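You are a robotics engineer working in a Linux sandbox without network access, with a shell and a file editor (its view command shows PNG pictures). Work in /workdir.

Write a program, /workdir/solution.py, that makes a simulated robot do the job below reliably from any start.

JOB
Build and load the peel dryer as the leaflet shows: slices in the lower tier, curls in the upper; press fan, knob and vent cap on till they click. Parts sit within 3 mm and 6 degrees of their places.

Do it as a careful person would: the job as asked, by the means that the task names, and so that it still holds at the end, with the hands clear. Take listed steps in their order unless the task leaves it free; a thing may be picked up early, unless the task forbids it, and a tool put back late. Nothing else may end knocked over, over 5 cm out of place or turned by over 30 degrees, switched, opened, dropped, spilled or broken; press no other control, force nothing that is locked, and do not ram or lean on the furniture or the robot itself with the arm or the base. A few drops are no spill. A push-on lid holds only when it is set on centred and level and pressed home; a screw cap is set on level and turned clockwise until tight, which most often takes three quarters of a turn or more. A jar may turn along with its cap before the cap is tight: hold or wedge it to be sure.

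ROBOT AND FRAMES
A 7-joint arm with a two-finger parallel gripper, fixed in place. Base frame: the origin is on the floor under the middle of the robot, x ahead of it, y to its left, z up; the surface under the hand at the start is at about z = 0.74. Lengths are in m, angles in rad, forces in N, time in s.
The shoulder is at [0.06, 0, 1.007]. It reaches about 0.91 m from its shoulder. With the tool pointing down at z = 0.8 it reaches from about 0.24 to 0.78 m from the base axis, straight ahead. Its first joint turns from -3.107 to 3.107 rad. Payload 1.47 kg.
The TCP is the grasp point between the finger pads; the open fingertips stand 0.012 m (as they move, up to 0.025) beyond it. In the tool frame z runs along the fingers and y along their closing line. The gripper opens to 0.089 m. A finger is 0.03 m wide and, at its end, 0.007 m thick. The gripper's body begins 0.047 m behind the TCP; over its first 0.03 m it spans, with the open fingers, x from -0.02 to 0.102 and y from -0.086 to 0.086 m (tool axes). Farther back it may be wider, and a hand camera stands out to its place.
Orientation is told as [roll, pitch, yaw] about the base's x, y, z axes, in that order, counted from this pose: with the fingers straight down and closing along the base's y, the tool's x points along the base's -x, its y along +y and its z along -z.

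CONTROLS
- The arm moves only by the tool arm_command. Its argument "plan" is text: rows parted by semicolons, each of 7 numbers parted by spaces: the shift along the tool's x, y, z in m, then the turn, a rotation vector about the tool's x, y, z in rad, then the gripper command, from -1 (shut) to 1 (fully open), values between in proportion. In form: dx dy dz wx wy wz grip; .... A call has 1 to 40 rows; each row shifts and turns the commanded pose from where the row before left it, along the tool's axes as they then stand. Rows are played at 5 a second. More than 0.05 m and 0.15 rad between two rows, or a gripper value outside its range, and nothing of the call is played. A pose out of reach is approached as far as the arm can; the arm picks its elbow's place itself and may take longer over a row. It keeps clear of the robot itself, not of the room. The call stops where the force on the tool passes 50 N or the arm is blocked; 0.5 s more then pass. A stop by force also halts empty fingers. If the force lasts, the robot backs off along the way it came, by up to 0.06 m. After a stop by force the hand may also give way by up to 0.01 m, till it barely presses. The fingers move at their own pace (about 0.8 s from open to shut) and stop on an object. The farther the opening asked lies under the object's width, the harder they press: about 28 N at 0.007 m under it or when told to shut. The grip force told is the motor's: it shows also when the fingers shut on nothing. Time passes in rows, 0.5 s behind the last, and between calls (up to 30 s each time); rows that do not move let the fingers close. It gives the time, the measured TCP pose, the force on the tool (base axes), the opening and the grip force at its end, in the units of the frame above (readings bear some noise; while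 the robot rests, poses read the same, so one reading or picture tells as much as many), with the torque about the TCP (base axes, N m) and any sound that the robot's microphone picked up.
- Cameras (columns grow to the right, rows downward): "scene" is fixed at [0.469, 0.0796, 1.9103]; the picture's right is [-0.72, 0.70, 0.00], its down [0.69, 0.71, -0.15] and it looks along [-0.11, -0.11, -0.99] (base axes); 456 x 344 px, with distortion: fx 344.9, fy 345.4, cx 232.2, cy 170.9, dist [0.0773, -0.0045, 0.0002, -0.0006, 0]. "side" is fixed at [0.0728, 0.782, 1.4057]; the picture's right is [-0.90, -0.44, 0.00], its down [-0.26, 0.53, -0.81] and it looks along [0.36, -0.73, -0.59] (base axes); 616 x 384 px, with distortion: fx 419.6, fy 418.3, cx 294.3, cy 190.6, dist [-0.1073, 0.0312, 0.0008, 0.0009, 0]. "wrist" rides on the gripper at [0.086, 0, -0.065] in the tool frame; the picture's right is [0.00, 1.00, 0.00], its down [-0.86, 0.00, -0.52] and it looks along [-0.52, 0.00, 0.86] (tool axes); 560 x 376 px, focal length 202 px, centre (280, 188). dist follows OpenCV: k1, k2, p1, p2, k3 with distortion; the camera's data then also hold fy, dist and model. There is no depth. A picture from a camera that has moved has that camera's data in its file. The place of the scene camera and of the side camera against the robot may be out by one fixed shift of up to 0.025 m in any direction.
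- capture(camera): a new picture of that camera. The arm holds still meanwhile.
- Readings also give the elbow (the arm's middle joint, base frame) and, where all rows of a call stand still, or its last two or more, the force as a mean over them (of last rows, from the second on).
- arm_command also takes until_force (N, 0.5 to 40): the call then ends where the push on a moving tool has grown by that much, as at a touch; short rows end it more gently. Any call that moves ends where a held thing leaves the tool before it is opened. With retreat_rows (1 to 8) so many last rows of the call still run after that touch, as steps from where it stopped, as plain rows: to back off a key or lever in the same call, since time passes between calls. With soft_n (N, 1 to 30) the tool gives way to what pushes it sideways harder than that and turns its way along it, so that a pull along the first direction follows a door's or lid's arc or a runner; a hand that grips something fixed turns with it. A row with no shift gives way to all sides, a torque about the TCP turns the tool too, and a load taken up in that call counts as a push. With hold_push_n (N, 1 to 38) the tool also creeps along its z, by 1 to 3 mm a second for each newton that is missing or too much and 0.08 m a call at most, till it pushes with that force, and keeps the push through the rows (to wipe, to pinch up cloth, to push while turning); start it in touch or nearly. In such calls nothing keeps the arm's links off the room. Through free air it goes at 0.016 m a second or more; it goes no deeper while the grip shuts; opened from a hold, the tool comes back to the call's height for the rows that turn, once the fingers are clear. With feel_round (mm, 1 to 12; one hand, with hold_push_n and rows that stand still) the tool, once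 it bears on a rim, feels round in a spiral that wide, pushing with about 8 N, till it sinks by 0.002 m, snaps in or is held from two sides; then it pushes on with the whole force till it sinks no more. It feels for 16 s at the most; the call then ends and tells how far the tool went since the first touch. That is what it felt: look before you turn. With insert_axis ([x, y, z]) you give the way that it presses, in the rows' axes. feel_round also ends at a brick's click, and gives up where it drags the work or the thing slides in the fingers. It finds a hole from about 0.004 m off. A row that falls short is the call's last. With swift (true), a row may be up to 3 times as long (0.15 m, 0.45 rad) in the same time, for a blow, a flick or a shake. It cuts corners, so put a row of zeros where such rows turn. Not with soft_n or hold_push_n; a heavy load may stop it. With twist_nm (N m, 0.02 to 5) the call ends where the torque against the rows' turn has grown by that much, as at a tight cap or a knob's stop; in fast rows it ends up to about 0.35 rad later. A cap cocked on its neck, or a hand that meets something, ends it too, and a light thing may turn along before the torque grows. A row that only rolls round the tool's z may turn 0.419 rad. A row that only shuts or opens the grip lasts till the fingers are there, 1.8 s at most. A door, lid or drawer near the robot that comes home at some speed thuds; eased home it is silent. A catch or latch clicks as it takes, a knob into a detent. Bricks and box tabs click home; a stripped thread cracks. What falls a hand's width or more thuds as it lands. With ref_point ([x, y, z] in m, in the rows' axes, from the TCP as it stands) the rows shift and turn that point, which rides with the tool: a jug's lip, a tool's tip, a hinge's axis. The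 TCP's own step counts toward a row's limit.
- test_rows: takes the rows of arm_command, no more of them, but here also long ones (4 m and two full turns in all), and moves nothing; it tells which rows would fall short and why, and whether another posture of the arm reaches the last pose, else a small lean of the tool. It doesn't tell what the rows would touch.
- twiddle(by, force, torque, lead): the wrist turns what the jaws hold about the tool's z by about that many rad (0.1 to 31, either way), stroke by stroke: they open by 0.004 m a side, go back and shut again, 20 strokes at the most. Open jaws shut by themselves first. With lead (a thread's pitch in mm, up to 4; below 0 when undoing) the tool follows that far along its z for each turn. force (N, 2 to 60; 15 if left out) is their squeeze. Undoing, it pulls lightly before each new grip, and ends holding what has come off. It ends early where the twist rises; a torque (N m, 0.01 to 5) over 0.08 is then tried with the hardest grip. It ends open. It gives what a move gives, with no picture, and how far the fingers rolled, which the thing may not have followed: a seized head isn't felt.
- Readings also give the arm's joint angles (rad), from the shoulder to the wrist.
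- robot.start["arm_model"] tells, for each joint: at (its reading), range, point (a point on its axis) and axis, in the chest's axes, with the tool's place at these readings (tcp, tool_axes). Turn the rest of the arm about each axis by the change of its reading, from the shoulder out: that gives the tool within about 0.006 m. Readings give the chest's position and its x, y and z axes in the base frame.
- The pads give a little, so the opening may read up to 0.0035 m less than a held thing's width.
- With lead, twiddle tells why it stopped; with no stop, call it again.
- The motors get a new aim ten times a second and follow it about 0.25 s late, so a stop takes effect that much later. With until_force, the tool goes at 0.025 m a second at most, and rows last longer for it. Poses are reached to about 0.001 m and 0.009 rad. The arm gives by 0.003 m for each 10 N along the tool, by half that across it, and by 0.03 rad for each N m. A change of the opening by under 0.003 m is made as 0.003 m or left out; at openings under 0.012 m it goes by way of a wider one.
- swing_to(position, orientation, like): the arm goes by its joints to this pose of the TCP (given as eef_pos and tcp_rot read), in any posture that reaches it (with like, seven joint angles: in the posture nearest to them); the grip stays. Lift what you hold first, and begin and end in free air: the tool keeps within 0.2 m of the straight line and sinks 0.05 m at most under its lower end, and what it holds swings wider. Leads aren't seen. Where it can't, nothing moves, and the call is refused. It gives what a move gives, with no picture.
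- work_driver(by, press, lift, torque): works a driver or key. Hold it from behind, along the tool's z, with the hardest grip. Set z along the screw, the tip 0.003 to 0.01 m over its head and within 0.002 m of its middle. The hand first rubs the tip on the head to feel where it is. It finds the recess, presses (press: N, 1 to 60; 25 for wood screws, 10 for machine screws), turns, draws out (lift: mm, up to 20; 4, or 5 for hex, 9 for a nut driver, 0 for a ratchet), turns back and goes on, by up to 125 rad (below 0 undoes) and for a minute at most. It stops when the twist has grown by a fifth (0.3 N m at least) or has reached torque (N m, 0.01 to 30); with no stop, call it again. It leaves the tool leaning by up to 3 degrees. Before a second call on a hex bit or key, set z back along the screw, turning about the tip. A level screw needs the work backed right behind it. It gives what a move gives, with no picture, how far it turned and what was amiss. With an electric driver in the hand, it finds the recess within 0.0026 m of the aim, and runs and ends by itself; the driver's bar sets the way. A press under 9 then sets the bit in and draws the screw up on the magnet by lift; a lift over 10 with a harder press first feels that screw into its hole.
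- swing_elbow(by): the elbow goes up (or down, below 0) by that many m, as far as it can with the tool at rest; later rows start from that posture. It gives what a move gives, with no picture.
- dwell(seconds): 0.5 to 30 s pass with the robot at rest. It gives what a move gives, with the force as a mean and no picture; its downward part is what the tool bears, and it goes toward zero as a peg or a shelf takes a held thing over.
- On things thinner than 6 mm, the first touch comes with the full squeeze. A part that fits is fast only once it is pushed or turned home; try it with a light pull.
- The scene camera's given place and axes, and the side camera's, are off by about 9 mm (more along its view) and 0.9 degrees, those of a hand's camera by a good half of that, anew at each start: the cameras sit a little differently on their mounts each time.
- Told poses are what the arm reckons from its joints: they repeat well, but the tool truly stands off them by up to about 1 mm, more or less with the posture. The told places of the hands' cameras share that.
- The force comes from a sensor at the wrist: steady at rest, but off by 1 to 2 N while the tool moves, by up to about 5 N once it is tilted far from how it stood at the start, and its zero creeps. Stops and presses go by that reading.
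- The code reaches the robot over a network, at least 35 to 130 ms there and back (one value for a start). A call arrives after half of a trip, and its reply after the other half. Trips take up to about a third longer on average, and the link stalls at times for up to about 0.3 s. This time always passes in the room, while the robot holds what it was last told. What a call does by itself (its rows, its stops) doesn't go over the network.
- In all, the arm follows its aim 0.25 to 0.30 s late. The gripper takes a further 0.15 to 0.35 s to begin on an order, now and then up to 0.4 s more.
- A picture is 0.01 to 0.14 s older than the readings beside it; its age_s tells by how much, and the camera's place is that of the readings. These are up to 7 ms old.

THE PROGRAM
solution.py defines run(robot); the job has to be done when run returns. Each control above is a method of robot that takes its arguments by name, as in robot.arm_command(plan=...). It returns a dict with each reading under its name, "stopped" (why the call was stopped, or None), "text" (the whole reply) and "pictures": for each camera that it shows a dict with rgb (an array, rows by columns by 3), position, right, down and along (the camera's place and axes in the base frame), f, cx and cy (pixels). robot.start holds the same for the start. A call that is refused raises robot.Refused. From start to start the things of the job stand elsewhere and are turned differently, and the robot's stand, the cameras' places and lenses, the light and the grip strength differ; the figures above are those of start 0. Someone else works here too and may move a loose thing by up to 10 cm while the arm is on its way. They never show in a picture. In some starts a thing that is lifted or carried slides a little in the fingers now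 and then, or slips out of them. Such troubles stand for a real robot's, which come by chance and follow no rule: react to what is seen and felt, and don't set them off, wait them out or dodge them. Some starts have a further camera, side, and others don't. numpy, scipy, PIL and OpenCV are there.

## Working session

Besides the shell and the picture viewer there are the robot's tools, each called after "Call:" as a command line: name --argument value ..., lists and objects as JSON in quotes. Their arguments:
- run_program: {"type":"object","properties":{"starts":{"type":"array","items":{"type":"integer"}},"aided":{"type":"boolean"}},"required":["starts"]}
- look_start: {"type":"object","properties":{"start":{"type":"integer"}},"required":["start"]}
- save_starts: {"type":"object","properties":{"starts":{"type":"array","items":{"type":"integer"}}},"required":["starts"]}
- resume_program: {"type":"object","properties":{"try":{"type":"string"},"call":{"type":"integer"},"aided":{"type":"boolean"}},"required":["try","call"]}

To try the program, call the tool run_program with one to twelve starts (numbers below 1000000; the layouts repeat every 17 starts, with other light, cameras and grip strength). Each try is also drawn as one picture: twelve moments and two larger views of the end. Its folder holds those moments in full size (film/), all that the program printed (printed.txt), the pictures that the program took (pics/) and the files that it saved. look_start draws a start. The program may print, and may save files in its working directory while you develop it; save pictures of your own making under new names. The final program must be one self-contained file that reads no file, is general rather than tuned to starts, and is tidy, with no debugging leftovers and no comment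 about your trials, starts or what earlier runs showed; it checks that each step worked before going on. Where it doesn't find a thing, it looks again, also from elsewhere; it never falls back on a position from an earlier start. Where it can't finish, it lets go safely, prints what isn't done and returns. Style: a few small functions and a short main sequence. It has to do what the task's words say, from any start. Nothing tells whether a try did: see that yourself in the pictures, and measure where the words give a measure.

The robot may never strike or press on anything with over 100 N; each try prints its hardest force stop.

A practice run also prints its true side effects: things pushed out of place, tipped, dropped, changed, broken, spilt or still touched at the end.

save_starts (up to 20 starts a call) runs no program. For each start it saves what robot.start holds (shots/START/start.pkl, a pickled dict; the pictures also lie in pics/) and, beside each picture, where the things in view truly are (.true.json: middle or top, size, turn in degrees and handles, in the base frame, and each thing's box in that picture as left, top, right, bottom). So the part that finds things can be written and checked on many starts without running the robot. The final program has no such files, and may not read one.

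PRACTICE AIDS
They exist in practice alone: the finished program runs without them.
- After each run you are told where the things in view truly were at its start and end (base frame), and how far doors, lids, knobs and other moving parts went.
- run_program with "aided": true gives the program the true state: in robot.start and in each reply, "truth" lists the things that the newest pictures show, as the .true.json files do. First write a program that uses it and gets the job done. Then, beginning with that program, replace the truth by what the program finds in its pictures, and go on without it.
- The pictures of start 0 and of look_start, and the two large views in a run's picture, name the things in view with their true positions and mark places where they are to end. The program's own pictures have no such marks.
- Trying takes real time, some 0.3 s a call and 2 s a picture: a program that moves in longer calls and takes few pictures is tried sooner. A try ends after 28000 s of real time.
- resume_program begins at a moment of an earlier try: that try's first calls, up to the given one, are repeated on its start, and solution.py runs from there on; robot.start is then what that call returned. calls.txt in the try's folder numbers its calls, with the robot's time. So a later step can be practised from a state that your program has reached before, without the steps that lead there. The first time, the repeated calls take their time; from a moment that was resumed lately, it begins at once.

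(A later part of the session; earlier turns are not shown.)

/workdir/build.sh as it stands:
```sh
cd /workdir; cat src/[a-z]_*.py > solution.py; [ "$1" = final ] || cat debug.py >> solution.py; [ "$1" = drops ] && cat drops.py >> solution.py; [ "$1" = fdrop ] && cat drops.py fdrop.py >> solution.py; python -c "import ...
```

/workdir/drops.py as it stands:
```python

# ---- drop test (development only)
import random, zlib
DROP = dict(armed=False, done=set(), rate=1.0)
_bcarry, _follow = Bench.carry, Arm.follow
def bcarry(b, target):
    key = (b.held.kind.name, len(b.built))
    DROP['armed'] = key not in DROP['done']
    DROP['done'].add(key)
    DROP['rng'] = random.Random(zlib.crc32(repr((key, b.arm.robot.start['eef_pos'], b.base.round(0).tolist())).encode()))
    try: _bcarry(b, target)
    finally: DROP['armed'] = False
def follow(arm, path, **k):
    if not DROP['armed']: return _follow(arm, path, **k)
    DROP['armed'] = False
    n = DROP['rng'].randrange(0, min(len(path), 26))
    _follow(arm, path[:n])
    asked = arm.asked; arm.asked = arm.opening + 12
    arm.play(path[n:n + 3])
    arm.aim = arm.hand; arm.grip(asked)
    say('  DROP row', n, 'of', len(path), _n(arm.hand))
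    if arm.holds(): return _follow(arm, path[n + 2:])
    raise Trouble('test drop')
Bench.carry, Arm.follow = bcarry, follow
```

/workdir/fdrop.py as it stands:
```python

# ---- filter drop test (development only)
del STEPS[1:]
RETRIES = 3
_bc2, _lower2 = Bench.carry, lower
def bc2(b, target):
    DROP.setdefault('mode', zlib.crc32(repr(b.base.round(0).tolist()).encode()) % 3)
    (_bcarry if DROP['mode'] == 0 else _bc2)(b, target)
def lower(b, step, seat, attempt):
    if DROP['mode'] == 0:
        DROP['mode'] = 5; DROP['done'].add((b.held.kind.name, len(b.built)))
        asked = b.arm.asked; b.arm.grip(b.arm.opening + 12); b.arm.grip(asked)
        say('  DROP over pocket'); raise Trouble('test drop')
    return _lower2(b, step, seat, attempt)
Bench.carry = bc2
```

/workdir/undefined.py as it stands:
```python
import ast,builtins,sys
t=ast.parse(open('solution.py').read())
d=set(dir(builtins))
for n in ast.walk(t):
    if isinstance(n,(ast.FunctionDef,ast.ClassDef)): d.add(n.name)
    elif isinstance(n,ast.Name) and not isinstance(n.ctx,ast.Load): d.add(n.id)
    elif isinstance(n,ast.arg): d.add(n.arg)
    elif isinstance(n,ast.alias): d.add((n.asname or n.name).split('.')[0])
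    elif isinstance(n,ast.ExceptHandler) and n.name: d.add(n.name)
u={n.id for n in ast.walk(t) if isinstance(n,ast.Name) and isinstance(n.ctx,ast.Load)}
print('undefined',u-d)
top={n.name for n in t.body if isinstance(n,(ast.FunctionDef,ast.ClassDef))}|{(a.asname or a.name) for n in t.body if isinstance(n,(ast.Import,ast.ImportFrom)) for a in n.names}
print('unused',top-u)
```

```bash
cd /workdir && cat runs/057_start201/printed.txt; grep -v '^    pic' runs/057_start201/log.txt | cut -c1-330 | head -70
```

```text
    loose [('slice', 480, 174, 757, 0, 0.94), ('slice', 536, 118, 757, 0, 0.93), ('slice', 424, 230, 756, 0, 0.92), ('tier', 309, 593, 748, 0, 0.91), ('cap', 602, 260, 754, 22, 0.9), ('slice', 592, 62, 758, 0, 0.9), ('tier', 52, 640, 748, 0, 0.87), ('guard', 189, 473, 748, 0, 0.84), ('fan', 697, 244, 749, 0, 0.79), ('curl', 533,
BEGIN base [406.3, 440.7, 740.0, -0.0, -0.0, -48.7] mount [0.2, -1.7, -9.4, -0.4, -0.3, -0.1] leaflet 1
STEP knob
  take call 32
   !! plan_grip there is no way to grip the knob
    loose [('slice', 424, 230, 756, 0, 0.92), ('slice', 536, 118, 757, 0, 0.92), ('slice', 480, 174, 757, 0, 0.92), ('tier', 309, 593, 748, 0, 0.91), ('slice', 592, 62, 758, 0, 0.88), ('tier', 52, 640, 748, 0, 0.85), ('guard', 189, 473, 748, 0, 0.83), ('cap', 609, 261, 750, 10, 0.83), ('fan', 697, 244, 749, 0, 0.82), ('curl', 53
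   !! plan_grip there is no way to grip the knob
    hunt [358.4, 348.2, 817.0] [] TRUE []
   !! plan_grip there is no way to grip the knob
   !! travel no clear way
    hunt [821.2, 461.8, 776.1] [('knob', [821.8, 463.2, 739.7, -0.0, 0.0, -0.0], 0.69)] TRUE []
   !! plan_grip there is no way to grip the knob
  draw_out call 64
  slide call 64
      grip 0 -> 0.0 23.2
      move (4,) {'until_force': 3} True left [0.2, -0.3, 0.4] F [0.0, 0.4, -0.3]
      heard None stopped stopped in row 18: the force on the tool changed by as much as was asked; the commanded pose now lies on the row's line, as far along as the tool got [0.2, 0.5, 0.9] [0.0, 0.0, -0.03]
      move (0.3,) {'until_force': 2} False left [0.3, 0.5, -3.8] F [0.2, 0.5, 0.9]
      move (np.float64(1.5384615384615372),) {'hold_push_n': 2, 'insert_axis': [-0.8916605105036186, -0.0009054087712258883, 0.4527037820069357]} True left [0.1, -0.9, 0.2] F [1.2, 0.2, 2.3]
      grip 60 -> 60.1 0.1
    hunt [765.2, 443.1, 770.0] [('knob', [764.4, 443.0, 739.7, 0.0, 0.0, 0.0], 0.72)] TRUE []
    grip plan [-7.5, -7.5, 32.4, 0.0, 50.0, -135.0] part [764.4, 443.0, 739.7, 0.0, 0.0, 0.0] cpu 1.3
    loose [('knob', 764, 443, 740, 0, 0.71)]
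      grip 43 -> 43.2 0.0
    grip plan [-7.5, -7.5, 32.4, 0.0, 50.0, -135.0] part [764.4, 443.0, 739.7, 0.0, 0.0, 0.0] cpu 1.2
    grip plan [-7.5, -7.5, 32.4, 0.0, 50.0, -135.0] part [763.8, 442.9, 740.8, 0.0, 0.0, 0.0] cpu 1.1
      move (2.5,) {'until_force': 5} True left [0.6, -0.0, -0.1] F [-0.3, 0.3, -0.4]
      grip 19.0 -> 27.3 28.2
  seat_part call 93
      drift [-0.6, 0.7, -0.8] [0.76, -0.02, -0.76, 0.01, 0.01, 0.03, -0.04]
    held [0.0, 0.0, 0.0] [0.0, -0.5, 0.0] 0.61 open 27.3 27.3 true 
    track base [-0.3, -0.3, -0.1, 0.0, 0.0, 0.1] 0.83
      move (5,) {'until_force': 4} True left [0.2, 0.3, -0.0] F [0.2, 0.3, -0.1]
    held [-0.0, 0.0, -0.0] [0.0, 0.0, 0.1] 0.6 open 27.3 27.4 true 
    track base [-0.0, -0.0, 0.1, 0.0, -0.0, -0.0] 0.86
      move (2,) {'until_force': 3} True left [-0.4, 0.2, -0.2] F [0.2, 0.3, -0.4]
      heard None stopped stopped in row 21: the force on the tool changed by as much as was asked; the commanded pose now lies on the row's line, as far along as the tool got [0.3, 0.2, 0.4] [0.01, 0.01, -0.01]
      move (0.6,) {'until_force': 3} False left [0.2, -0.3, -5.6] F [0.3, 0.2, 0.4]
      move (0.8,) {'until_force': 16} True left [-0.2, -0.2, -5.4] F [-2.3, -3.7, 11.7]
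    lower 0 True [0.3, 0.2, 1.6, 0.2, -0.1, -0.2]
  let_go call 105
      grip 36 -> 35.9 0.1
  press_home call 108
      grip 0 -> 0.0 21.7
      move (5,) {'until_force': 5} True left [0.4, -0.0, 0.4] F [0.5, 0.5, -0.2]
      heard None stopped stopped in row 17: the force on the tool changed by as much as was asked; the commanded pose now lies on the row's line, as far along as the tool got [0.1, 0.4, 0.1] [-0.08, 0.02, -0.01]
      move (0.8,) {'until_force': 4} False left [0.3, -0.7, -4.1] F [0.1, 0.4, 0.1]
      move (0.8,) {} True left [-0.9, 0.4, -1.4] F [0.4, 0.9, 3.1]
      move (0.8,) {} True left [-1.1, 0.1, -2.9] F [-0.5, 0.5, 5.4]
      move (0.8,) {} True left [-1.2, 0.1, -4.3] F [-1.6, -1.1, 9.3]
      move (0.8,) {} True left [-1.4, -0.1, -5.8] F [-2.5, -2.1, 11.5]
      move (0.8,) {} True left [-1.7, -0.3, -7.2] F [-2.5, -2.1, 14.4]
      move (0.8,) {} True left [-2.0, -0.5, -8.7] F [-3.0, -2.8, 16.8]
      move (0.8,) {} True left [-2.2, -1.1, -10.2] F [-2.8, -4.2, 18.7]
      move (0.8,) {} True left [-2.4, -1.4, -11.6] F [-3.0, -4.3, 21.9]
      move (0.8,) {} True left [-2.8, -1.9, -13.1] F [-3.6, -5.2, 24.1]
      move (0.8,) {} True left [-3.1, -2.5, -14.5] F [-4.0, -5.2, 27.3]
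      move (0.8,) {} True left [-3.6, -3.1, -16.0] F [-4.7, -5.8, 29.0]
      heard snap stopped None [-3.7, -4.6, 30.0] [-0.46, 0.35, 0.01]
      move (0.8,) {} True left [-3.9, -3.5, -16.6] F [-3.7, -4.6, 30.0]
      grip 60 -> 59.5 0.1
  pressed True snap max 30.0
```

```bash
cd /workdir && sh build.sh final && python undefined.py && cp -r src old/src_v13 && cp solution.py old/final_d.py; tail -5 solution.py; df -h . | tail -1
```

```text
undefined set()
unused {'run'}
        print("The dryer is built and loaded.")
    except Trouble as trouble:
        with suppress(Trouble):
            set_down(bench)
        print(f"Stopped: {trouble}. Not done: {', '.join(step.kind.name for step in left) or 'centring the stack'}.")
/dev/vda        252G  6.9G   75G   9% /
```

Call:
run_program --starts '[207,208,209,210,211,212,213,214,215,216,217,218]'

```text
start 207: the program ran to its end; ended at 1039 s after 613 calls; force stops 0; side effects: none; picture: runs/058_start207/film.png
truly, at the start (base frame, m): peel dryer base middle [0.422, 0.018, 0.776], turned -89.0 degrees; air filter middle [0.568, -0.381, 0.775], turned -90.0 degrees; fan guard middle [0.367, 0.196, 0.756], turned -91.0 degrees; drying tier middle [0.325, 0.395, 0.768], turned -91.0 degrees; mandarin slice middle [0.363, -0.136, 0.759], turned -90.0 degrees; mandarin slice middle [0.363, -0.216, 0.759], turned -90.0 degrees; mandarin slice middle [0.363, -0.296, 0.759], turned -90.0 degrees; mandarin slice middle [0.363, -0.376, 0.759], turned -90.0 degrees; drying tier middle [0.537, 0.193, 0.768], turned -91.0 degrees; peel curl middle [0.296, -0.249, 0.759], turned -32.0 degrees; peel curl middle [0.469, -0.216, 0.759], turned -20.0 degrees; peel curl middle [0.481, -0.281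, 0.759], turned -97.0 degrees; peel curl middle [0.482, -0.39, 0.759], turned 74.0 degrees; dryer lid middle [0.612, 0.373, 0.759], turned 84.0 degrees; fan middle [0.704, -0.287, 0.75], turned -149.0 degrees; vent cap middle [0.548, -0.27, 0.758], turned -170.0 degrees
truly, at the end (base frame, m): peel dryer base middle [0.422, 0.018, 0.776], turned -89.0 degrees; air filter middle [0.448, -0.051, 0.773], turned -89.0 degrees; fan guard middle [0.446, 0.028, 0.796], turned -89.0 degrees; drying tier middle [0.446, 0.027, 0.86], turned -178.0 degrees; mandarin slice middle [0.416, -0.005, 0.816], turned 16.0 degrees; mandarin slice middle [0.475, 0.058, 0.816], turned -43.0 degrees; mandarin slice middle [0.478, -0.003, 0.816], turned -88.0 degrees; mandarin slice middle [0.415, 0.057, 0.816], turned -88.0 degrees; drying tier middle [0.446, 0.026, 0.826], turned -88.0 degrees; peel curl middle [0.415, 0.057, 0.857], turned -35.0 degrees; peel curl middle [0.476, 0.058, 0.857], turned 57.0 degrees; peel curl middle [0.477, -0.004, 0.857], turned -111.0 degrees; peel curl middle [0.416, -0.005, 0.857], turned 151.0 degrees; dryer lid middle [0.445, 0.027, 0.885], turned 92.0 degrees; fan middle [0.446, 0.027, 0.775], turned -57.0 degrees; vent cap middle [0.445, 0.027, 0.897], turned -138.0 degrees
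The dryer is built and loaded.

start 208: the program ran to its end; ended at 818 s after 348 calls; force stops 0; side effects: none; picture: runs/058_start208/film.png
truly, at the start (base frame, m): peel dryer base middle [0.391, 0.279, 0.776], turned 128.0 degrees; air filter middle [0.774, 0.094, 0.775], turned -45.0 degrees; fan guard middle [0.224, 0.367, 0.756], turned -45.0 degrees; drying tier middle [0.057, 0.544, 0.768], turned -139.0 degrees; mandarin slice middle [0.456, 0.124, 0.759], turned -45.0 degrees; mandarin slice middle [0.512, 0.067, 0.759], turned -45.0 degrees; mandarin slice middle [0.568, 0.01, 0.759], turned -45.0 degrees; mandarin slice middle [0.624, -0.047, 0.759], turned -45.0 degrees; drying tier middle [0.344, 0.487, 0.768], turned -45.0 degrees; peel curl middle [0.556, 0.11, 0.759], turned 61.0 degrees; peel curl middle [0.62, 0.155, 0.759], turned 57.0 degrees; peel curl middle [0.499, -0.013, 0.759], turned -115.0 degrees; peel curl middle [0.701, -0.017, 0.759], turned 29.0 degrees; dryer lid middle [0.242, 0.612, 0.759], turned -128.0 degrees; fan middle [0.633, 0.264, 0.758], turned 70.0 degrees; vent cap middle [0.691, 0.215, 0.758], turned 61.0 degrees
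truly, at the end (base frame, m): peel dryer base middle [0.391, 0.279, 0.776], turned 129.0 degrees; air filter middle [0.428, 0.193, 0.767], turned -52.0 degrees; fan guard middle [0.224, 0.367, 0.756], turned -45.0 degrees; drying tier middle [0.057, 0.544, 0.768], turned -139.0 degrees; mandarin slice middle [0.456, 0.124, 0.759], turned -46.0 degrees; mandarin slice middle [0.512, 0.067, 0.759], turned -45.0 degrees; mandarin slice middle [0.568, 0.01, 0.759], turned -45.0 degrees; mandarin slice middle [0.624, -0.047, 0.759], turned -45.0 degrees; drying tier middle [0.344, 0.487, 0.768], turned -45.0 degrees; peel curl middle [0.556, 0.11, 0.759], turned 61.0 degrees; peel curl middle [0.62, 0.155, 0.759], turned 57.0 degrees; peel curl middle [0.499, -0.013, 0.759], turned -115.0 degrees; peel curl middle [0.701, -0.017, 0.759], turned 29.0 degrees; dryer lid middle [0.242, 0.612, 0.759], turned -128.0 degrees; fan middle [0.633, 0.264, 0.758], turned 70.0 degrees; vent cap middle [0.691, 0.215, 0.758], turned 61.0 degrees
Trying again: the fingers missed the filter.
Trying again: the filter has to be set down and gripped anew.
Stopped: the filter could not be fitted. Not done: filter, knob, fan, guard, tier, slice, tier, curl, lid, cap.

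start 209: the program ran to its end; ended at 1105 s after 639 calls; force stops 0; side effects: none; picture: runs/058_start209/film.png
truly, at the start (base frame, m): peel dryer base middle [0.372, 0.326, 0.776], turned -44.0 degrees; air filter middle [0.742, 0.132, 0.775], turned -45.0 degrees; fan guard middle [0.175, 0.373, 0.756], turned -148.0 degrees; drying tier middle [0.066, 0.514, 0.768], turned -44.0 degrees; mandarin slice middle [0.424, 0.161, 0.759], turned -45.0 degrees; mandarin slice middle [0.48, 0.104, 0.759], turned -45.0 degrees; mandarin slice middle [0.537, 0.047, 0.759], turned -45.0 degrees; mandarin slice middle [0.593, -0.009, 0.759], turned -45.0 degrees; drying tier middle [0.307, 0.516, 0.768], turned -44.0 degrees; peel curl middle [0.394, 0.07, 0.755], turned 24.0 degrees; peel curl middle [0.532, 0.166, 0.759], turned 82.0 degrees; peel curl middle [0.601, 0.094, 0.759], turned 128.0 degrees; peel curl middle [0.694, 0.083, 0.759], turned -168.0 degrees; dryer lid middle [0.234, 0.688, 0.759], turned 155.0 degrees; fan middle [0.818, 0.288, 0.75], turned -123.0 degrees; vent cap middle [0.716, 0.282, 0.75], turned -117.0 degrees
truly, at the end (base frame, m): peel dryer base middle [0.372, 0.326, 0.776], turned -44.0 degrees; air filter middle [0.44, 0.295, 0.773], turned -44.0 degrees; fan guard middle [0.383, 0.35, 0.796], turned -133.0 degrees; drying tier middle [0.383, 0.349, 0.86], turned -44.0 degrees; mandarin slice middle [0.383, 0.394, 0.816], turned 32.0 degrees; mandarin slice middle [0.428, 0.35, 0.816], turned -58.0 degrees; mandarin slice middle [0.385, 0.306, 0.816], turned 60.0 degrees; mandarin slice middle [0.338, 0.348, 0.816], turned -44.0 degrees; drying tier middle [0.383, 0.35, 0.826], turned -44.0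 degrees; peel curl middle [0.385, 0.304, 0.857], turned -75.0 degrees; peel curl middle [0.382, 0.394, 0.857], turned 158.0 degrees; peel curl middle [0.428, 0.349, 0.857], turned 115.0 degrees; peel curl middle [0.34, 0.347, 0.857], turned 147.0 degrees; dryer lid middle [0.382, 0.349, 0.885], turned 136.0 degrees; fan middle [0.383, 0.349, 0.775], turned 58.0 degrees; vent cap middle [0.382, 0.349, 0.897], turned -40.0 degrees
The dryer is built and loaded.

start 210: the program ran to its end; ended at 1063 s after 627 calls; force stops 0; side effects: none; picture: runs/058_start210/film.png
truly, at the start (base frame, m): peel dryer base middle [0.485, -0.035, 0.776], turned -90.0 degrees; air filter middle [0.555, -0.427, 0.775], turned -89.0 degrees; fan guard middle [0.367, 0.151, 0.756], turned 80.0 degrees; drying tier middle [0.346, 0.331, 0.768], turned -87.0 degrees; mandarin slice middle [0.348, -0.185, 0.759], turned -89.0 degrees; mandarin slice middle [0.348, -0.265, 0.759], turned -89.0 degrees; mandarin slice middle [0.349, -0.345, 0.759], turned -89.0 degrees; mandarin slice middle [0.35, -0.425, 0.759], turned -89.0 degrees; drying tier middle [0.526, 0.171, 0.768], turned -87.0 degrees; peel curl middle [0.418, -0.175, 0.759], turned -58.0 degrees; peel curl middle [0.468, -0.281, 0.759], turned 159.0 degrees; peel curl middle [0.474, -0.35, 0.759], turned -104.0 degrees; peel curl middle [0.47, -0.455, 0.759], turned 115.0 degrees; dryer lid middle [0.511, 0.369, 0.759], turned 173.0 degrees; fan middle [0.665, -0.347, 0.75], turned -110.0 degrees; vent cap middle [0.546, -0.184, 0.758], turned 21.0 degrees
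truly, at the end (base frame, m): peel dryer base middle [0.485, -0.035, 0.776], turned -90.0 degrees; air filter middle [0.509, -0.105, 0.773], turned -90.0 degrees; fan guard middle [0.508, -0.026, 0.796], turned 90.0 degrees; drying tier middle [0.508, -0.027, 0.86], turned -180.0 degrees; mandarin slice middle [0.477, 0.004, 0.816], turned -165.0 degrees; mandarin slice middle [0.539, -0.058, 0.816], turned -89.0 degrees; mandarin slice middle [0.538, 0.005, 0.816], turned 1.0 degrees; mandarin slice middle [0.476, -0.057, 0.816], turned 15.0 degrees; drying tier middle [0.508, -0.027, 0.826], turned -90.0 degrees; peel curl middle [0.476, 0.004, 0.857], turned -27.0 degrees; peel curl middle [0.54, -0.058, 0.857], turned 145.0 degrees; peel curl middle [0.538, 0.005, 0.857], turned -14.0 degrees; peel curl middle [0.477, -0.058, 0.857], turned -170.0 degrees; dryer lid middle [0.507, -0.027, 0.885], turned 90.0 degrees; fan middle [0.509, -0.026, 0.775], turned -125.0 degrees; vent cap middle [0.507, -0.027, 0.897], turned 97.0 degrees
The dryer is built and loaded.

start 211: the program ran to its end; ended at 1359 s after 789 calls; force stops 0; side effects: none; picture: runs/058_start211/film.png
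truly, at the start (base frame, m): peel dryer base middle [0.428, 0.373, 0.776], turned -40.0 degrees; air filter middle [0.749, 0.122, 0.775], turned -42.0 degrees; fan guard middle [0.172, 0.368, 0.756], turned 130.0 degrees; drying tier middle [0.075, 0.567, 0.768], turned 159.0 degrees; mandarin slice middle [0.429, 0.136, 0.759], turned -42.0 degrees; mandarin slice middle [0.489, 0.082, 0.759], turned -42.0 degrees; mandarin slice middle [0.548, 0.028, 0.759], turned -42.0 degrees; mandarin slice middle [0.607, -0.026, 0.759], turned -42.0 degrees; drying tier middle [0.304, 0.517, 0.768], turned -46.0 degrees; peel curl middle [0.515, 0.24, 0.759], turned -77.0 degrees; peel curl middle [0.588, 0.095, 0.759], turned 7.0 degrees; peel curl middle [0.556, -0.076, 0.759], turned 66.0 degrees; peel curl middle [0.38, 0.098, 0.759], turned -54.0 degrees; dryer lid middle [0.217, 0.735, 0.757], turned 108.0 degrees; fan middle [0.571, 0.288, 0.758], turned -42.0 degrees; vent cap middle [0.709, 0.288, 0.75], turned 103.0 degrees
truly, at the end (base frame, m): peel dryer base middle [0.428, 0.373, 0.776], turned -40.0 degrees; air filter middle [0.497, 0.346, 0.773], turned -40.0 degrees; fan guard middle [0.437, 0.397, 0.796], turned 140.0 degrees; drying tier middle [0.438, 0.396, 0.86], turned 140.0 degrees; mandarin slice middle [0.394, 0.392, 0.816], turned -23.0 degrees; mandarin slice middle [0.482, 0.4, 0.816], turned -23.0 degrees; mandarin slice middle [0.434, 0.438, 0.816], turned 53.0 degrees; mandarin slice middle [0.44, 0.352, 0.816], turned -37.0 degrees; drying tier middle [0.438, 0.396, 0.826], turned -40.0 degrees; peel curl middle [0.394, 0.391, 0.857], turned -86.0 degrees; peel curl middle [0.434, 0.44, 0.857], turned 87.0 degrees; peel curl middle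 [0.439, 0.351, 0.857], turned 175.0 degrees; peel curl middle [0.481, 0.4, 0.857], turned -64.0 degrees; dryer lid middle [0.436, 0.396, 0.885], turned 50.0 degrees; fan middle [0.437, 0.396, 0.775], turned -67.0 degrees; vent cap middle [0.436, 0.396, 0.897], turned -139.0 degrees
Trying again: the fingers missed the slice.
Trying again: the fingers missed the slice.
Trying again: the fingers missed the slice.
Trying again: the fingers missed the slice.
Trying again: the fingers missed the slice.
The dryer is built and loaded.

start 212: the program ran to its end; ended at 1280 s after 733 calls; force stops 0; side effects: none; picture: runs/058_start212/film.png
truly, at the start (base frame, m): peel dryer base middle [0.531, 0.344, 0.776], turned -36.0 degrees; air filter middle [0.883, 0.132, 0.775], turned -45.0 degrees; fan guard middle [0.278, 0.452, 0.756], turned -35.0 degrees; drying tier middle [0.168, 0.581, 0.768], turned -44.0 degrees; mandarin slice middle [0.565, 0.161, 0.759], turned -45.0 degrees; mandarin slice middle [0.622, 0.104, 0.759], turned -45.0 degrees; mandarin slice middle [0.678, 0.047, 0.759], turned -45.0 degrees; mandarin slice middle [0.735, -0.009, 0.759], turned -45.0 degrees; drying tier middle [0.45, 0.523, 0.768], turned -45.0 degrees; peel curl middle [0.64, 0.235, 0.759], turned -45.0 degrees; peel curl middle [0.672, 0.157, 0.759], turned -54.0 degrees; peel curl middle [0.642, -0.014, 0.759], turned 37.0 degrees; peel curl middle [0.733, 0.188, 0.759], turned -81.0 degrees; dryer lid middle [0.312, 0.668, 0.759], turned 127.0 degrees; fan middle [0.703, 0.288, 0.758], turned 168.0 degrees; vent cap middle [0.796, 0.25, 0.758], turned -4.0 degrees
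truly, at the end (base frame, m): peel dryer base middle [0.531, 0.344, 0.776], turned -36.0 degrees; air filter middle [0.601, 0.322, 0.773], turned -36.0 degrees; fan guard middle [0.539, 0.369, 0.796], turned -36.0 degrees; drying tier middle [0.539, 0.368, 0.86], turned -36.0 degrees; mandarin slice middle [0.582, 0.375, 0.816], turned -50.0 degrees; mandarin slice middle [0.496, 0.361, 0.816], turned -81.0 degrees; mandarin slice middle [0.532, 0.411, 0.816], turned 23.0 degrees; mandarin slice middle [0.546, 0.324, 0.816], turned 54.0 degrees; drying tier middle [0.539, 0.368, 0.826], turned -36.0 degrees; peel curl middle [0.496, 0.362, 0.857], turned -50.0 degrees; peel curl middle [0.583, 0.373, 0.857], turned -60.0 degrees; peel curl middle [0.545, 0.325, 0.857], turned 136.0 degrees; peel curl middle [0.534, 0.411, 0.857], turned 3.0 degrees; dryer lid middle [0.538, 0.368, 0.885], turned 144.0 degrees; fan middle [0.538, 0.368, 0.775], turned 147.0 degrees; vent cap middle [0.538, 0.368, 0.897], turned 35.0 degrees
Trying again: the part slipped out of the fingers.
The dryer is built and loaded.

start 213: the program ran to its end; ended at 1469 s after 816 calls; force stops 0; side effects: none; picture: runs/058_start213/film.png
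truly, at the start (base frame, m): peel dryer base middle [0.525, 0.06, 0.776], turned -90.0 degrees; air filter middle [0.57, -0.325, 0.775], turned -89.0 degrees; fan guard middle [0.374, 0.257, 0.756], turned -90.0 degrees; drying tier middle [0.349, 0.478, 0.768], turned -45.0 degrees; mandarin slice middle [0.362, -0.082, 0.759], turned -89.0 degrees; mandarin slice middle [0.363, -0.162, 0.759], turned -89.0 degrees; mandarin slice middle [0.364, -0.242, 0.759], turned -89.0 degrees; mandarin slice middle [0.365, -0.322, 0.759], turned -89.0 degrees; drying tier middle [0.522, 0.248, 0.768], turned -90.0 degrees; peel curl middle [0.286, -0.083, 0.757], turned -97.0 degrees; peel curl middle [0.467, -0.121, 0.759], turned 3.0 degrees; peel curl middle [0.475, -0.182, 0.759], turned -144.0 degrees; peel curl middle [0.297, -0.183, 0.759], turned -5.0 degrees; dryer lid middle [0.576, 0.453, 0.759], turned 136.0 degrees; fan middle [0.596, -0.103, 0.758], turned 2.0 degrees; vent cap middle [0.59, -0.172, 0.758], turned 4.0 degrees
truly, at the end (base frame, m): peel dryer base middle [0.525, 0.06, 0.776], turned -90.0 degrees; air filter middle [0.549, -0.01, 0.773], turned -90.0 degrees; fan guard middle [0.55, 0.069, 0.796], turned -90.0 degrees; drying tier middle [0.549, 0.068, 0.86], turned -90.0 degrees; mandarin slice middle [0.518, 0.037, 0.816], turned 31.0 degrees; mandarin slice middle [0.58, 0.098, 0.816], turned -45.0 degrees; mandarin slice middle [0.58, 0.037, 0.816], turned -90.0 degrees; mandarin slice middle [0.518, 0.099, 0.816], turned -90.0 degrees; drying tier middle [0.549, 0.067, 0.826], turned -90.0 degrees; peel curl middle [0.287, -0.082, 0.757], turned -100.0 degrees; peel curl middle [0.579, 0.099, 0.857], turned 93.0 degrees; peel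 curl middle [0.517, 0.037, 0.857], turned -70.0 degrees; peel curl middle [0.579, 0.045, 0.857], turned 61.0 degrees; dryer lid middle [0.576, 0.453, 0.759], turned 136.0 degrees; fan middle [0.549, 0.068, 0.775], turned 66.0 degrees; vent cap middle [0.59, -0.172, 0.758], turned 4.0 degrees
Trying again: the fingers missed the fan.
Trying again: the guard is not where it seemed.
Trying again: the fingers missed the curl.
Stopped: the curl could not be fitted. Not done: curl, lid, cap.

start 214: the program ran to its end; ended at 1164 s after 686 calls; force stops 0; side effects: none; picture: runs/058_start214/film.png
truly, at the start (base frame, m): peel dryer base middle [0.487, -0.045, 0.776], turned -89.0 degrees; air filter middle [0.568, -0.431, 0.775], turned -90.0 degrees; fan guard middle [0.33, 0.136, 0.756], turned 85.0 degrees; drying tier middle [0.367, 0.357, 0.768], turned 107.0 degrees; mandarin slice middle [0.363, -0.186, 0.759], turned -90.0 degrees; mandarin slice middle [0.363, -0.266, 0.759], turned -90.0 degrees; mandarin slice middle [0.363, -0.346, 0.759], turned -90.0 degrees; mandarin slice middle [0.363, -0.426, 0.759], turned -90.0 degrees; drying tier middle [0.538, 0.151, 0.768], turned -90.0 degrees; peel curl middle [0.438, -0.424, 0.759], turned 9.0 degrees; peel curl middle [0.487, -0.24, 0.759], turned 33.0 degrees; peel curl middle [0.468, -0.345, 0.759], turned 50.0 degrees; peel curl middle [0.283, -0.252, 0.756], turned -51.0 degrees; dryer lid middle [0.549, 0.328, 0.759], turned 5.0 degrees; fan middle [0.731, -0.344, 0.75], turned 178.0 degrees; vent cap middle [0.587, -0.247, 0.758], turned -93.0 degrees
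truly, at the end (base frame, m): peel dryer base middle [0.487, -0.045, 0.776], turned -89.0 degrees; air filter middle [0.512, -0.115, 0.773], turned -89.0 degrees; fan guard middle [0.51, -0.036, 0.796], turned -179.0 degrees; drying tier middle [0.51, -0.037, 0.86], turned 91.0 degrees; mandarin slice middle [0.542, -0.068, 0.816], turned -103.0 degrees; mandarin slice middle [0.478, -0.006, 0.816], turned -75.0 degrees; mandarin slice middle [0.54, -0.006, 0.816], turned 1.0 degrees; mandarin slice middle [0.479, -0.069, 0.816], turned -12.0 degrees; drying tier middle [0.51, -0.037, 0.826], turned -89.0 degrees; peel curl middle [0.539, -0.005, 0.857], turned 101.0 degrees; peel curl middle [0.542, -0.068, 0.857], turned 19.0 degrees; peel curl middle [0.478, -0.007, 0.857], turned 51.0 degrees; peel curl middle [0.48, -0.07, 0.857], turned 38.0 degrees; dryer lid middle [0.51, -0.036, 0.885], turned 1.0 degrees; fan middle [0.511, -0.037, 0.775], turned -15.0 degrees; vent cap middle [0.51, -0.036, 0.897], turned -62.0 degrees
The dryer is built and loaded.

start 215: the program ran to its end; ended at 1967 s after 1070 calls; force stops 0; side effects: none; picture: runs/058_start215/film.png
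truly, at the start (base frame, m): peel dryer base middle [0.428, -0.028, 0.776], turned -88.0 degrees; air filter middle [0.518, -0.431, 0.775], turned -90.0 degrees; fan guard middle [0.32, 0.172, 0.756], turned -88.0 degrees; drying tier middle [0.315, 0.342, 0.768], turned -88.0 degrees; mandarin slice middle [0.313, -0.186, 0.759], turned -90.0 degrees; mandarin slice middle [0.313, -0.266, 0.759], turned -90.0 degrees; mandarin slice middle [0.313, -0.346, 0.759], turned -90.0 degrees; mandarin slice middle [0.313, -0.426, 0.759], turned -90.0 degrees; drying tier middle [0.49, 0.177, 0.768], turned -88.0 degrees; peel curl middle [0.423, -0.154, 0.759], turned -139.0 degrees; peel curl middle [0.234, -0.246, 0.757], turned 21.0 degrees; peel curl middle [0.418, -0.345, 0.759], turned 50.0 degrees; peel curl middle [0.443, -0.423, 0.759], turned -158.0 degrees; dryer lid middle [0.517, 0.373, 0.759], turned 150.0 degrees; fan middle [0.533, -0.197, 0.758], turned -9.0 degrees; vent cap middle [0.682, -0.294, 0.75], turned 178.0 degrees
truly, at the end (base frame, m): peel dryer base middle [0.428, -0.028, 0.776], turned -88.0 degrees; air filter middle [0.454, -0.097, 0.773], turned -88.0 degrees; fan guard middle [0.452, -0.019, 0.796], turned 2.0 degrees; drying tier middle [0.452, -0.02, 0.86], turned -178.0 degrees; mandarin slice middle [0.485, -0.051, 0.816], turned -40.0 degrees; mandarin slice middle [0.418, 0.011, 0.816], turned -78.0 degrees; mandarin slice middle [0.422, -0.053, 0.816], turned -90.0 degrees; mandarin slice middle [0.481, 0.013, 0.816], turned 18.0 degrees; drying tier middle [0.452, -0.02, 0.826], turned -88.0 degrees; peel curl middle [0.419, 0.009, 0.857], turned -92.0 degrees; peel curl middle [0.484, -0.05, 0.857], turned -59.0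 degrees; peel curl middle [0.481, 0.013, 0.857], turned 143.0 degrees; peel curl middle [0.422, -0.053, 0.857], turned -95.0 degrees; dryer lid middle [0.451, -0.019, 0.885], turned 92.0 degrees; fan middle [0.451, -0.019, 0.775], turned -22.0 degrees; vent cap middle [0.451, -0.019, 0.897], turned -134.0 degrees
Trying again: the part slipped out of the fingers.
Trying again: the part slipped out of the fingers.
Trying again: the slice does not go in.
Trying again: the fingers missed the slice.
Trying again: the fingers missed the slice.
The dryer is built and loaded.

start 216: the program ran to its end; ended at 1341 s after 770 calls; force stops 0; side effects: none; picture: runs/058_start216/film.png
truly, at the start (base frame, m): peel dryer base middle [0.466, -0.092, 0.776], turned -89.0 degrees; air filter middle [0.568, -0.481, 0.775], turned -90.0 degrees; fan guard middle [0.364, 0.085, 0.756], turned -87.0 degrees; drying tier middle [0.341, 0.259, 0.768], turned 27.0 degrees; mandarin slice middle [0.363, -0.236, 0.759], turned -90.0 degrees; mandarin slice middle [0.363, -0.316, 0.759], turned -90.0 degrees; mandarin slice middle [0.363, -0.396, 0.759], turned -90.0 degrees; mandarin slice middle [0.363, -0.476, 0.759], turned -90.0 degrees; drying tier middle [0.533, 0.094, 0.768], turned -87.0 degrees; peel curl middle [0.284, -0.475, 0.757], turned 14.0 degrees; peel curl middle [0.293, -0.346, 0.759], turned 39.0 degrees; peel curl middle [0.468, -0.395, 0.759], turned 50.0 degrees; peel curl middle [0.455, -0.472, 0.759], turned -3.0 degrees; dryer lid middle [0.537, 0.285, 0.759], turned 171.0 degrees; fan middle [0.542, -0.239, 0.758], turned -107.0 degrees; vent cap middle [0.694, -0.358, 0.75], turned 172.0 degrees
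truly, at the end (base frame, m): peel dryer base middle [0.466, -0.092, 0.776], turned -89.0 degrees; air filter middle [0.491, -0.161, 0.773], turned -89.0 degrees; fan guard middle [0.49, -0.083, 0.796], turned -179.0 degrees; drying tier middle [0.491, -0.083, 0.86], turned 1.0 degrees; mandarin slice middle [0.521, -0.051, 0.816], turned 90.0 degrees; mandarin slice middle [0.522, -0.113, 0.816], turned -76.0 degrees; mandarin slice middle [0.46, -0.113, 0.816], turned -76.0 degrees; mandarin slice middle [0.459, -0.052, 0.816], turned -75.0 degrees; drying tier middle [0.491, -0.083, 0.826], turned -89.0 degrees; peel curl middle [0.461, -0.115, 0.857], turned 101.0 degrees; peel curl middle [0.46, -0.052, 0.857], turned 54.0 degrees; peel curl middle [0.522, -0.113, 0.857], turned 52.0 degrees; peel curl middle [0.522, -0.051, 0.857], turned 88.0 degrees; dryer lid middle [0.49, -0.082, 0.885], turned -179.0 degrees; fan middle [0.49, -0.083, 0.775], turned -121.0 degrees; vent cap middle [0.49, -0.082, 0.897], turned -156.0 degrees
Trying again: the fan is not where it seemed.
Trying again: the fingers missed the slice.
Trying again: the fingers missed the slice.
Trying again: the fingers missed the slice.
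Trying again: the fingers missed the slice.
Trying again: the fingers missed the slice.
Trying again: the fingers missed the slice.
The dryer is built and loaded.

start 217: the program ran to its end; ended at 1196 s after 674 calls; force stops 0; side effects: dryer slice1 broken; picture: runs/058_start217/film.png
truly, at the start (base frame, m): peel dryer base middle [0.474, 0.353, 0.776], turned -45.0 degrees; air filter middle [0.812, 0.132, 0.775], turned -45.0 degrees; fan guard middle [0.257, 0.4, 0.756], turned -41.0 degrees; drying tier middle [0.129, 0.513, 0.768], turned -41.0 degrees; mandarin slice middle [0.494, 0.161, 0.759], turned -45.0 degrees; mandarin slice middle [0.551, 0.104, 0.759], turned -45.0 degrees; mandarin slice middle [0.607, 0.047, 0.759], turned -45.0 degrees; mandarin slice middle [0.664, -0.009, 0.759], turned -45.0 degrees; drying tier middle [0.369, 0.528, 0.768], turned -41.0 degrees; peel curl middle [0.561, 0.206, 0.759], turned -117.0 degrees; peel curl middle [0.625, 0.178, 0.759], turned 25.0 degrees; peel curl middle [0.491, 0.047, 0.756], turned -103.0 degrees; peel curl middle [0.75, 0.052, 0.759], turned 76.0 degrees; dryer lid middle [0.227, 0.683, 0.759], turned 74.0 degrees; fan middle [0.643, 0.306, 0.758], turned -45.0 degrees; vent cap middle [0.69, 0.212, 0.758], turned 14.0 degrees
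truly, at the end (base frame, m): peel dryer base middle [0.474, 0.353, 0.776], turned -45.0 degrees; air filter middle [0.541, 0.321, 0.773], turned -45.0 degrees; fan guard middle [0.485, 0.377, 0.796], turned -45.0 degrees; drying tier middle [0.486, 0.377, 0.86], turned -45.0 degrees; mandarin slice middle [0.531, 0.377, 0.816], turned -149.0 degrees; mandarin slice middle [0.442, 0.376, 0.816], turned -123.0 degrees; mandarin slice middle [0.485, 0.42, 0.816], turned 45.0 degrees; mandarin slice middle [0.487, 0.332, 0.816], turned 45.0 degrees; drying tier middle [0.486, 0.376, 0.826], turned -45.0 degrees; peel curl middle [0.529, 0.377, 0.857], turned -132.0 degrees; peel curl middle [0.442, 0.377, 0.857], turned 10.0 degrees; peel curl middle [0.485, 0.332, 0.857], turned -31.0 degrees; peel curl middle [0.486, 0.42, 0.857], turned 166.0 degrees; dryer lid middle [0.485, 0.377, 0.885], turned 45.0 degrees; fan middle [0.485, 0.376, 0.775], turned -90.0 degrees; vent cap middle [0.485, 0.377, 0.897], turned 46.0 degrees
Trying again: the fingers missed the slice.
Trying again: the slice did not lift.
The dryer is built and loaded.

start 218: the program ran to its end; ended at 1201 s after 704 calls; force stops 0; side effects: none; picture: runs/058_start218/film.png
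truly, at the start (base frame, m): peel dryer base middle [0.394, 0.419, 0.776], turned -49.0 degrees; air filter middle [0.742, 0.203, 0.775], turned -45.0 degrees; fan guard middle [0.189, 0.473, 0.756], turned -45.0 degrees; drying tier middle [0.052, 0.64, 0.768], turned 84.0 degrees; mandarin slice middle [0.424, 0.231, 0.759], turned -45.0 degrees; mandarin slice middle [0.48, 0.175, 0.759], turned -45.0 degrees; mandarin slice middle [0.537, 0.118, 0.759], turned -45.0 degrees; mandarin slice middle [0.593, 0.062, 0.759], turned -45.0 degrees; drying tier middle [0.309, 0.593, 0.768], turned -45.0 degrees; peel curl middle [0.478, 0.302, 0.759], turned -160.0 degrees; peel curl middle [0.533, 0.225, 0.759], turned 47.0 degrees; peel curl middle [0.584, 0.188, 0.759], turned 154.0 degrees; peel curl middle [0.557, -0.019, 0.755], turned -56.0 degrees; dryer lid middle [0.2, 0.782, 0.757], turned -128.0 degrees; fan middle [0.697, 0.245, 0.758], turned -131.0 degrees; vent cap middle [0.607, 0.262, 0.758], turned -78.0 degrees
truly, at the end (base frame, m): peel dryer base middle [0.394, 0.419, 0.776], turned -49.0 degrees; air filter middle [0.458, 0.383, 0.773], turned -48.0 degrees; fan guard middle [0.406, 0.442, 0.796], turned -49.0 degrees; drying tier middle [0.406, 0.441, 0.86], turned 41.0 degrees; mandarin slice middle [0.409, 0.485, 0.816], turned 9.0 degrees; mandarin slice middle [0.403, 0.396, 0.816], turned -4.0 degrees; mandarin slice middle [0.45, 0.439, 0.816], turned -62.0 degrees; mandarin slice middle [0.362, 0.444, 0.816], turned -48.0 degrees; drying tier middle [0.406, 0.441, 0.826], turned -49.0 degrees; peel curl middle [0.403, 0.397, 0.857], turned -58.0 degrees; peel curl middle [0.409, 0.485, 0.857], turned 119.0 degrees; peel curl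 middle [0.449, 0.438, 0.857], turned 136.0 degrees; peel curl middle [0.362, 0.444, 0.857], turned -55.0 degrees; dryer lid middle [0.405, 0.441, 0.885], turned 41.0 degrees; fan middle [0.406, 0.441, 0.775], turned -58.0 degrees; vent cap middle [0.405, 0.441, 0.897], turned -65.0 degrees
Trying again: the part slipped out of the fingers.
Trying again: the part slipped out of the fingers.
The dryer is built and loaded.
```

```bash
cd /workdir; cat wr.py; cat z.py | head -20; awk '{print $1,$2,$4}' runs/058_start208/calls.txt | tr '\n' ';' | cut -c1-4200
```

```text
"""usage: wr.py RUN t0 t1 [scale] [cols] -> o.png with the wrist pictures between these times"""
import glob,cv2,numpy as np,json,sys
d='runs/'+sys.argv[1]; t0,t1=map(float,sys.argv[2:4]); s=float(sys.argv[4]) if len(sys.argv)>4 else .5; n=int(sys.argv[5]) if len(sys.argv)>5 else 5
caps=[l.split() for l in open(d+'/calls.txt') if 'capture' in l]
fs=sorted(glob.glob(d+'/pics/*_wrist.png'))[1:]
ims=[]
for k,(c,f) in enumerate(zip(caps,fs)):
    if t0<float(c[1])<t1:
        im=cv2.resize(cv2.imread(f),None,fx=s,fy=s,interpolation=cv2.INTER_AREA); cv2.putText(im,f'p{k} c{c[0]} {c[1]}',(5,16),0,.5,(0,255,255),2); ims.append(im)
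while len(ims)%n: ims.append(ims[0]*0)
cv2.imwrite('o.png',np.vstack([np.hstack(ims[i:i+n]) for i in range(0,len(ims),n)])); print(len(ims))
import glob,cv2,numpy as np,sys
fs=sorted(glob.glob('runs/'+sys.argv[1]+'/pics/*_wrist.png'))[1:]
ims=[]
for a in sys.argv[2:]:
    k,x,y,h=map(int,a.split(','))
    im=cv2.imread(fs[k]); s=150/h
    im=cv2.warpAffine(im,np.array([[s,0,150-s*x],[0,s,150-s*y]]),(300,300),flags=cv2.INTER_CUBIC)
    cv2.putText(im,f'p{k}',(5,16),0,.5,(0,255,255),2); ims.append(im)
while len(ims)%4: ims.append(ims[0]*0)
cv2.imwrite('o.png',np.vstack([np.hstack(ims[i:i+4]) for i in range(0,len(ims),4)]))
1 3.6 swing_to;2 4.7 dwell;3 4.8 capture;4 8.7 swing_to;5 9.8 dwell;6 9.9 capture;7 12.6 swing_to;8 13.7 dwell;9 13.8 capture;10 16.1 swing_to;11 17.1 dwell;12 17.2 capture;13 18.9 swing_to;14 20.0 dwell;15 20.1 capture;16 22.7 swing_to;17 23.8 dwell;18 23.9 capture;19 27.3 swing_to;20 28.4 dwell;21 28.5 capture;22 31.2 swing_to;23 32.3 dwell;24 32.4 capture;25 35.1 swing_to;26 36.2 dwell;27 36.3 capture;28 39.0 swing_to;29 40.1 dwell;30 40.2 capture;31 73.0 swing_to;32 74.1 dwell;33 74.2 capture;34 78.0 arm_command;35 79.3 swing_to;36 80.4 dwell;37 80.5 capture;38 81.5 swing_to;39 85.4 arm_command;40 87.2 arm_command;41 88.5 arm_command;42 96.0 arm_command;43 96.9 swing_to;44 98.0 dwell;45 98.1 capture;46 100.6 arm_command;47 101.7 dwell;48 101.8 capture;49 105.7 arm_command;50 111.5 arm_command;51 112.6 arm_command;52 113.8 arm_command;53 117.1 arm_command;54 118.3 arm_command;55 120.4 arm_command;56 121.5 arm_command;57 125.5 arm_command;58 126.4 arm_command;59 127.2 arm_command;60 128.9 arm_command;61 130.8 arm_command;62 132.2 arm_command;63 134.1 arm_command;64 136.8 swing_to;65 139.0 arm_command;66 147.7 arm_command;67 149.9 arm_command;68 150.8 arm_command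;69 154.1 arm_command;70 156.1 arm_command;71 158.8 swing_to;72 159.9 dwell;73 160.0 capture;74 161.5 swing_to;75 162.6 dwell;76 162.7 capture;77 165.2 swing_to;78 166.3 dwell;79 166.4 capture;80 168.4 swing_to;81 169.6 dwell;82 169.7 capture;83 171.9 swing_to;84 173.0 dwell;85 173.1 capture;86 174.6 swing_to;87 175.7 dwell;88 175.8 capture;89 178.4 swing_to;90 179.6 dwell;91 179.6 capture;92 193.7 swing_to;93 194.8 dwell;94 194.9 capture;95 198.1 swing_to;96 199.2 dwell;97 199.3 capture;98 202.5 swing_to;99 203.6 dwell;100 203.7 capture;101 239.3 swing_to;102 240.4 dwell;103 240.5 capture;104 243.7 swing_to;105 244.8 dwell;106 244.9 capture;107 248.1 swing_to;108 249.2 dwell;109 249.3 capture;110 284.9 swing_to;111 286.0 dwell;112 286.1 capture;113 289.3 swing_to;114 290.4 dwell;115 290.5 capture;116 293.7 swing_to;117 294.8 dwell;118 294.9 capture;119 327.0 arm_command;120 330.0 swing_to;121 334.3 arm_command;122 337.2 arm_command;123 345.8 arm_command;124 349.1 arm_command;125 351.1 arm_command;126 354.6 swing_to;127 355.7 dwell;128 355.8 capture;129 359.0 swing_to;130 360.1 dwell;131 360.2 capture;132 363.4 swing_to;133 364.5 dwell;134 364.6 capture;135 371.3 swing_to;136 372.4 dwell;137 372.5 capture;138 375.9 arm_command;139 377.2 swing_to;140 378.3 dwell;141 378.4 capture;142 379.4 swing_to;143 382.9 arm_command;144 384.7 arm_command;145 386.6 arm_command;146 388.3 arm_command;147 389.7 arm_command;148 390.9 swing_to;149 392.0 dwell;150 392.1 capture;151 393.4 swing_to;152 394.5 dwell;153 394.6 capture;154 398.0 swing_to;155 399.1 dwell;156 399.2 capture;157 402.3 arm_command;158 404.2 swing_to;159 405.3 dwell;160 405.4 capture;161 407.1 swing_to;162 410.8 arm_command;163 413.0 arm_command;164 414.3 arm_command;165 423.4 arm_command;166 427.1 arm_command;167 428.3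 swing_to;168 436.9 arm_command;169 437.8 arm_command;170 439.5 arm_command;171 441.3 arm_command;172 442.8 arm_command;173 444.5 swing_to;174 445.6 dwell;175 445.7 capture;176 448.9 swing_to;177 450.0 dwell;178 450.1 capture;179 453.4 swing_to;180 454.5 dwell;181 454.6 capture;182 469.8 swing_to;183 470.9 dwell;184 471.0 capture;185 472.5 swing_to;186 473.6 dwell;187 473.7 capture;188 476.5 swing_to;189 477.6 dwell;190 477.7 capture;191 480.9 arm_command;192 482.2 swing_to;193 483.3 dwell;194 483.4 capture;195 484.4 swing_to;196 487.9 arm_command;197 489.8 arm_command;198 491.0 arm_command;199 496.9 arm_command;200 497.7 swing_to;201 498.8 dwell;202 498.9 capture;203 501.7 arm_command;204 502.8 dwell;205 502.9 capture;206 506.7 arm_command;207 512.5 arm_command;208 513.6 arm_command;209 514.9 arm_command;210 518.1 arm_command;211 519.6 arm_command;212 521.7 arm_command;213 522.8 arm_command;214 526.8 arm_command;215 527.7 arm_command;216 528.5 arm_command;217 530.2 arm_command;218 532.1 arm_command;219 533.5 arm_command;220 535.2 arm_command;221 537.8 swing_to;222 540.0 arm_command;223 548.7 arm_command;224 551.0 arm_command;225 551.8 arm_command;226 555.1 arm_command;227 557.1 arm_command;228 559
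```

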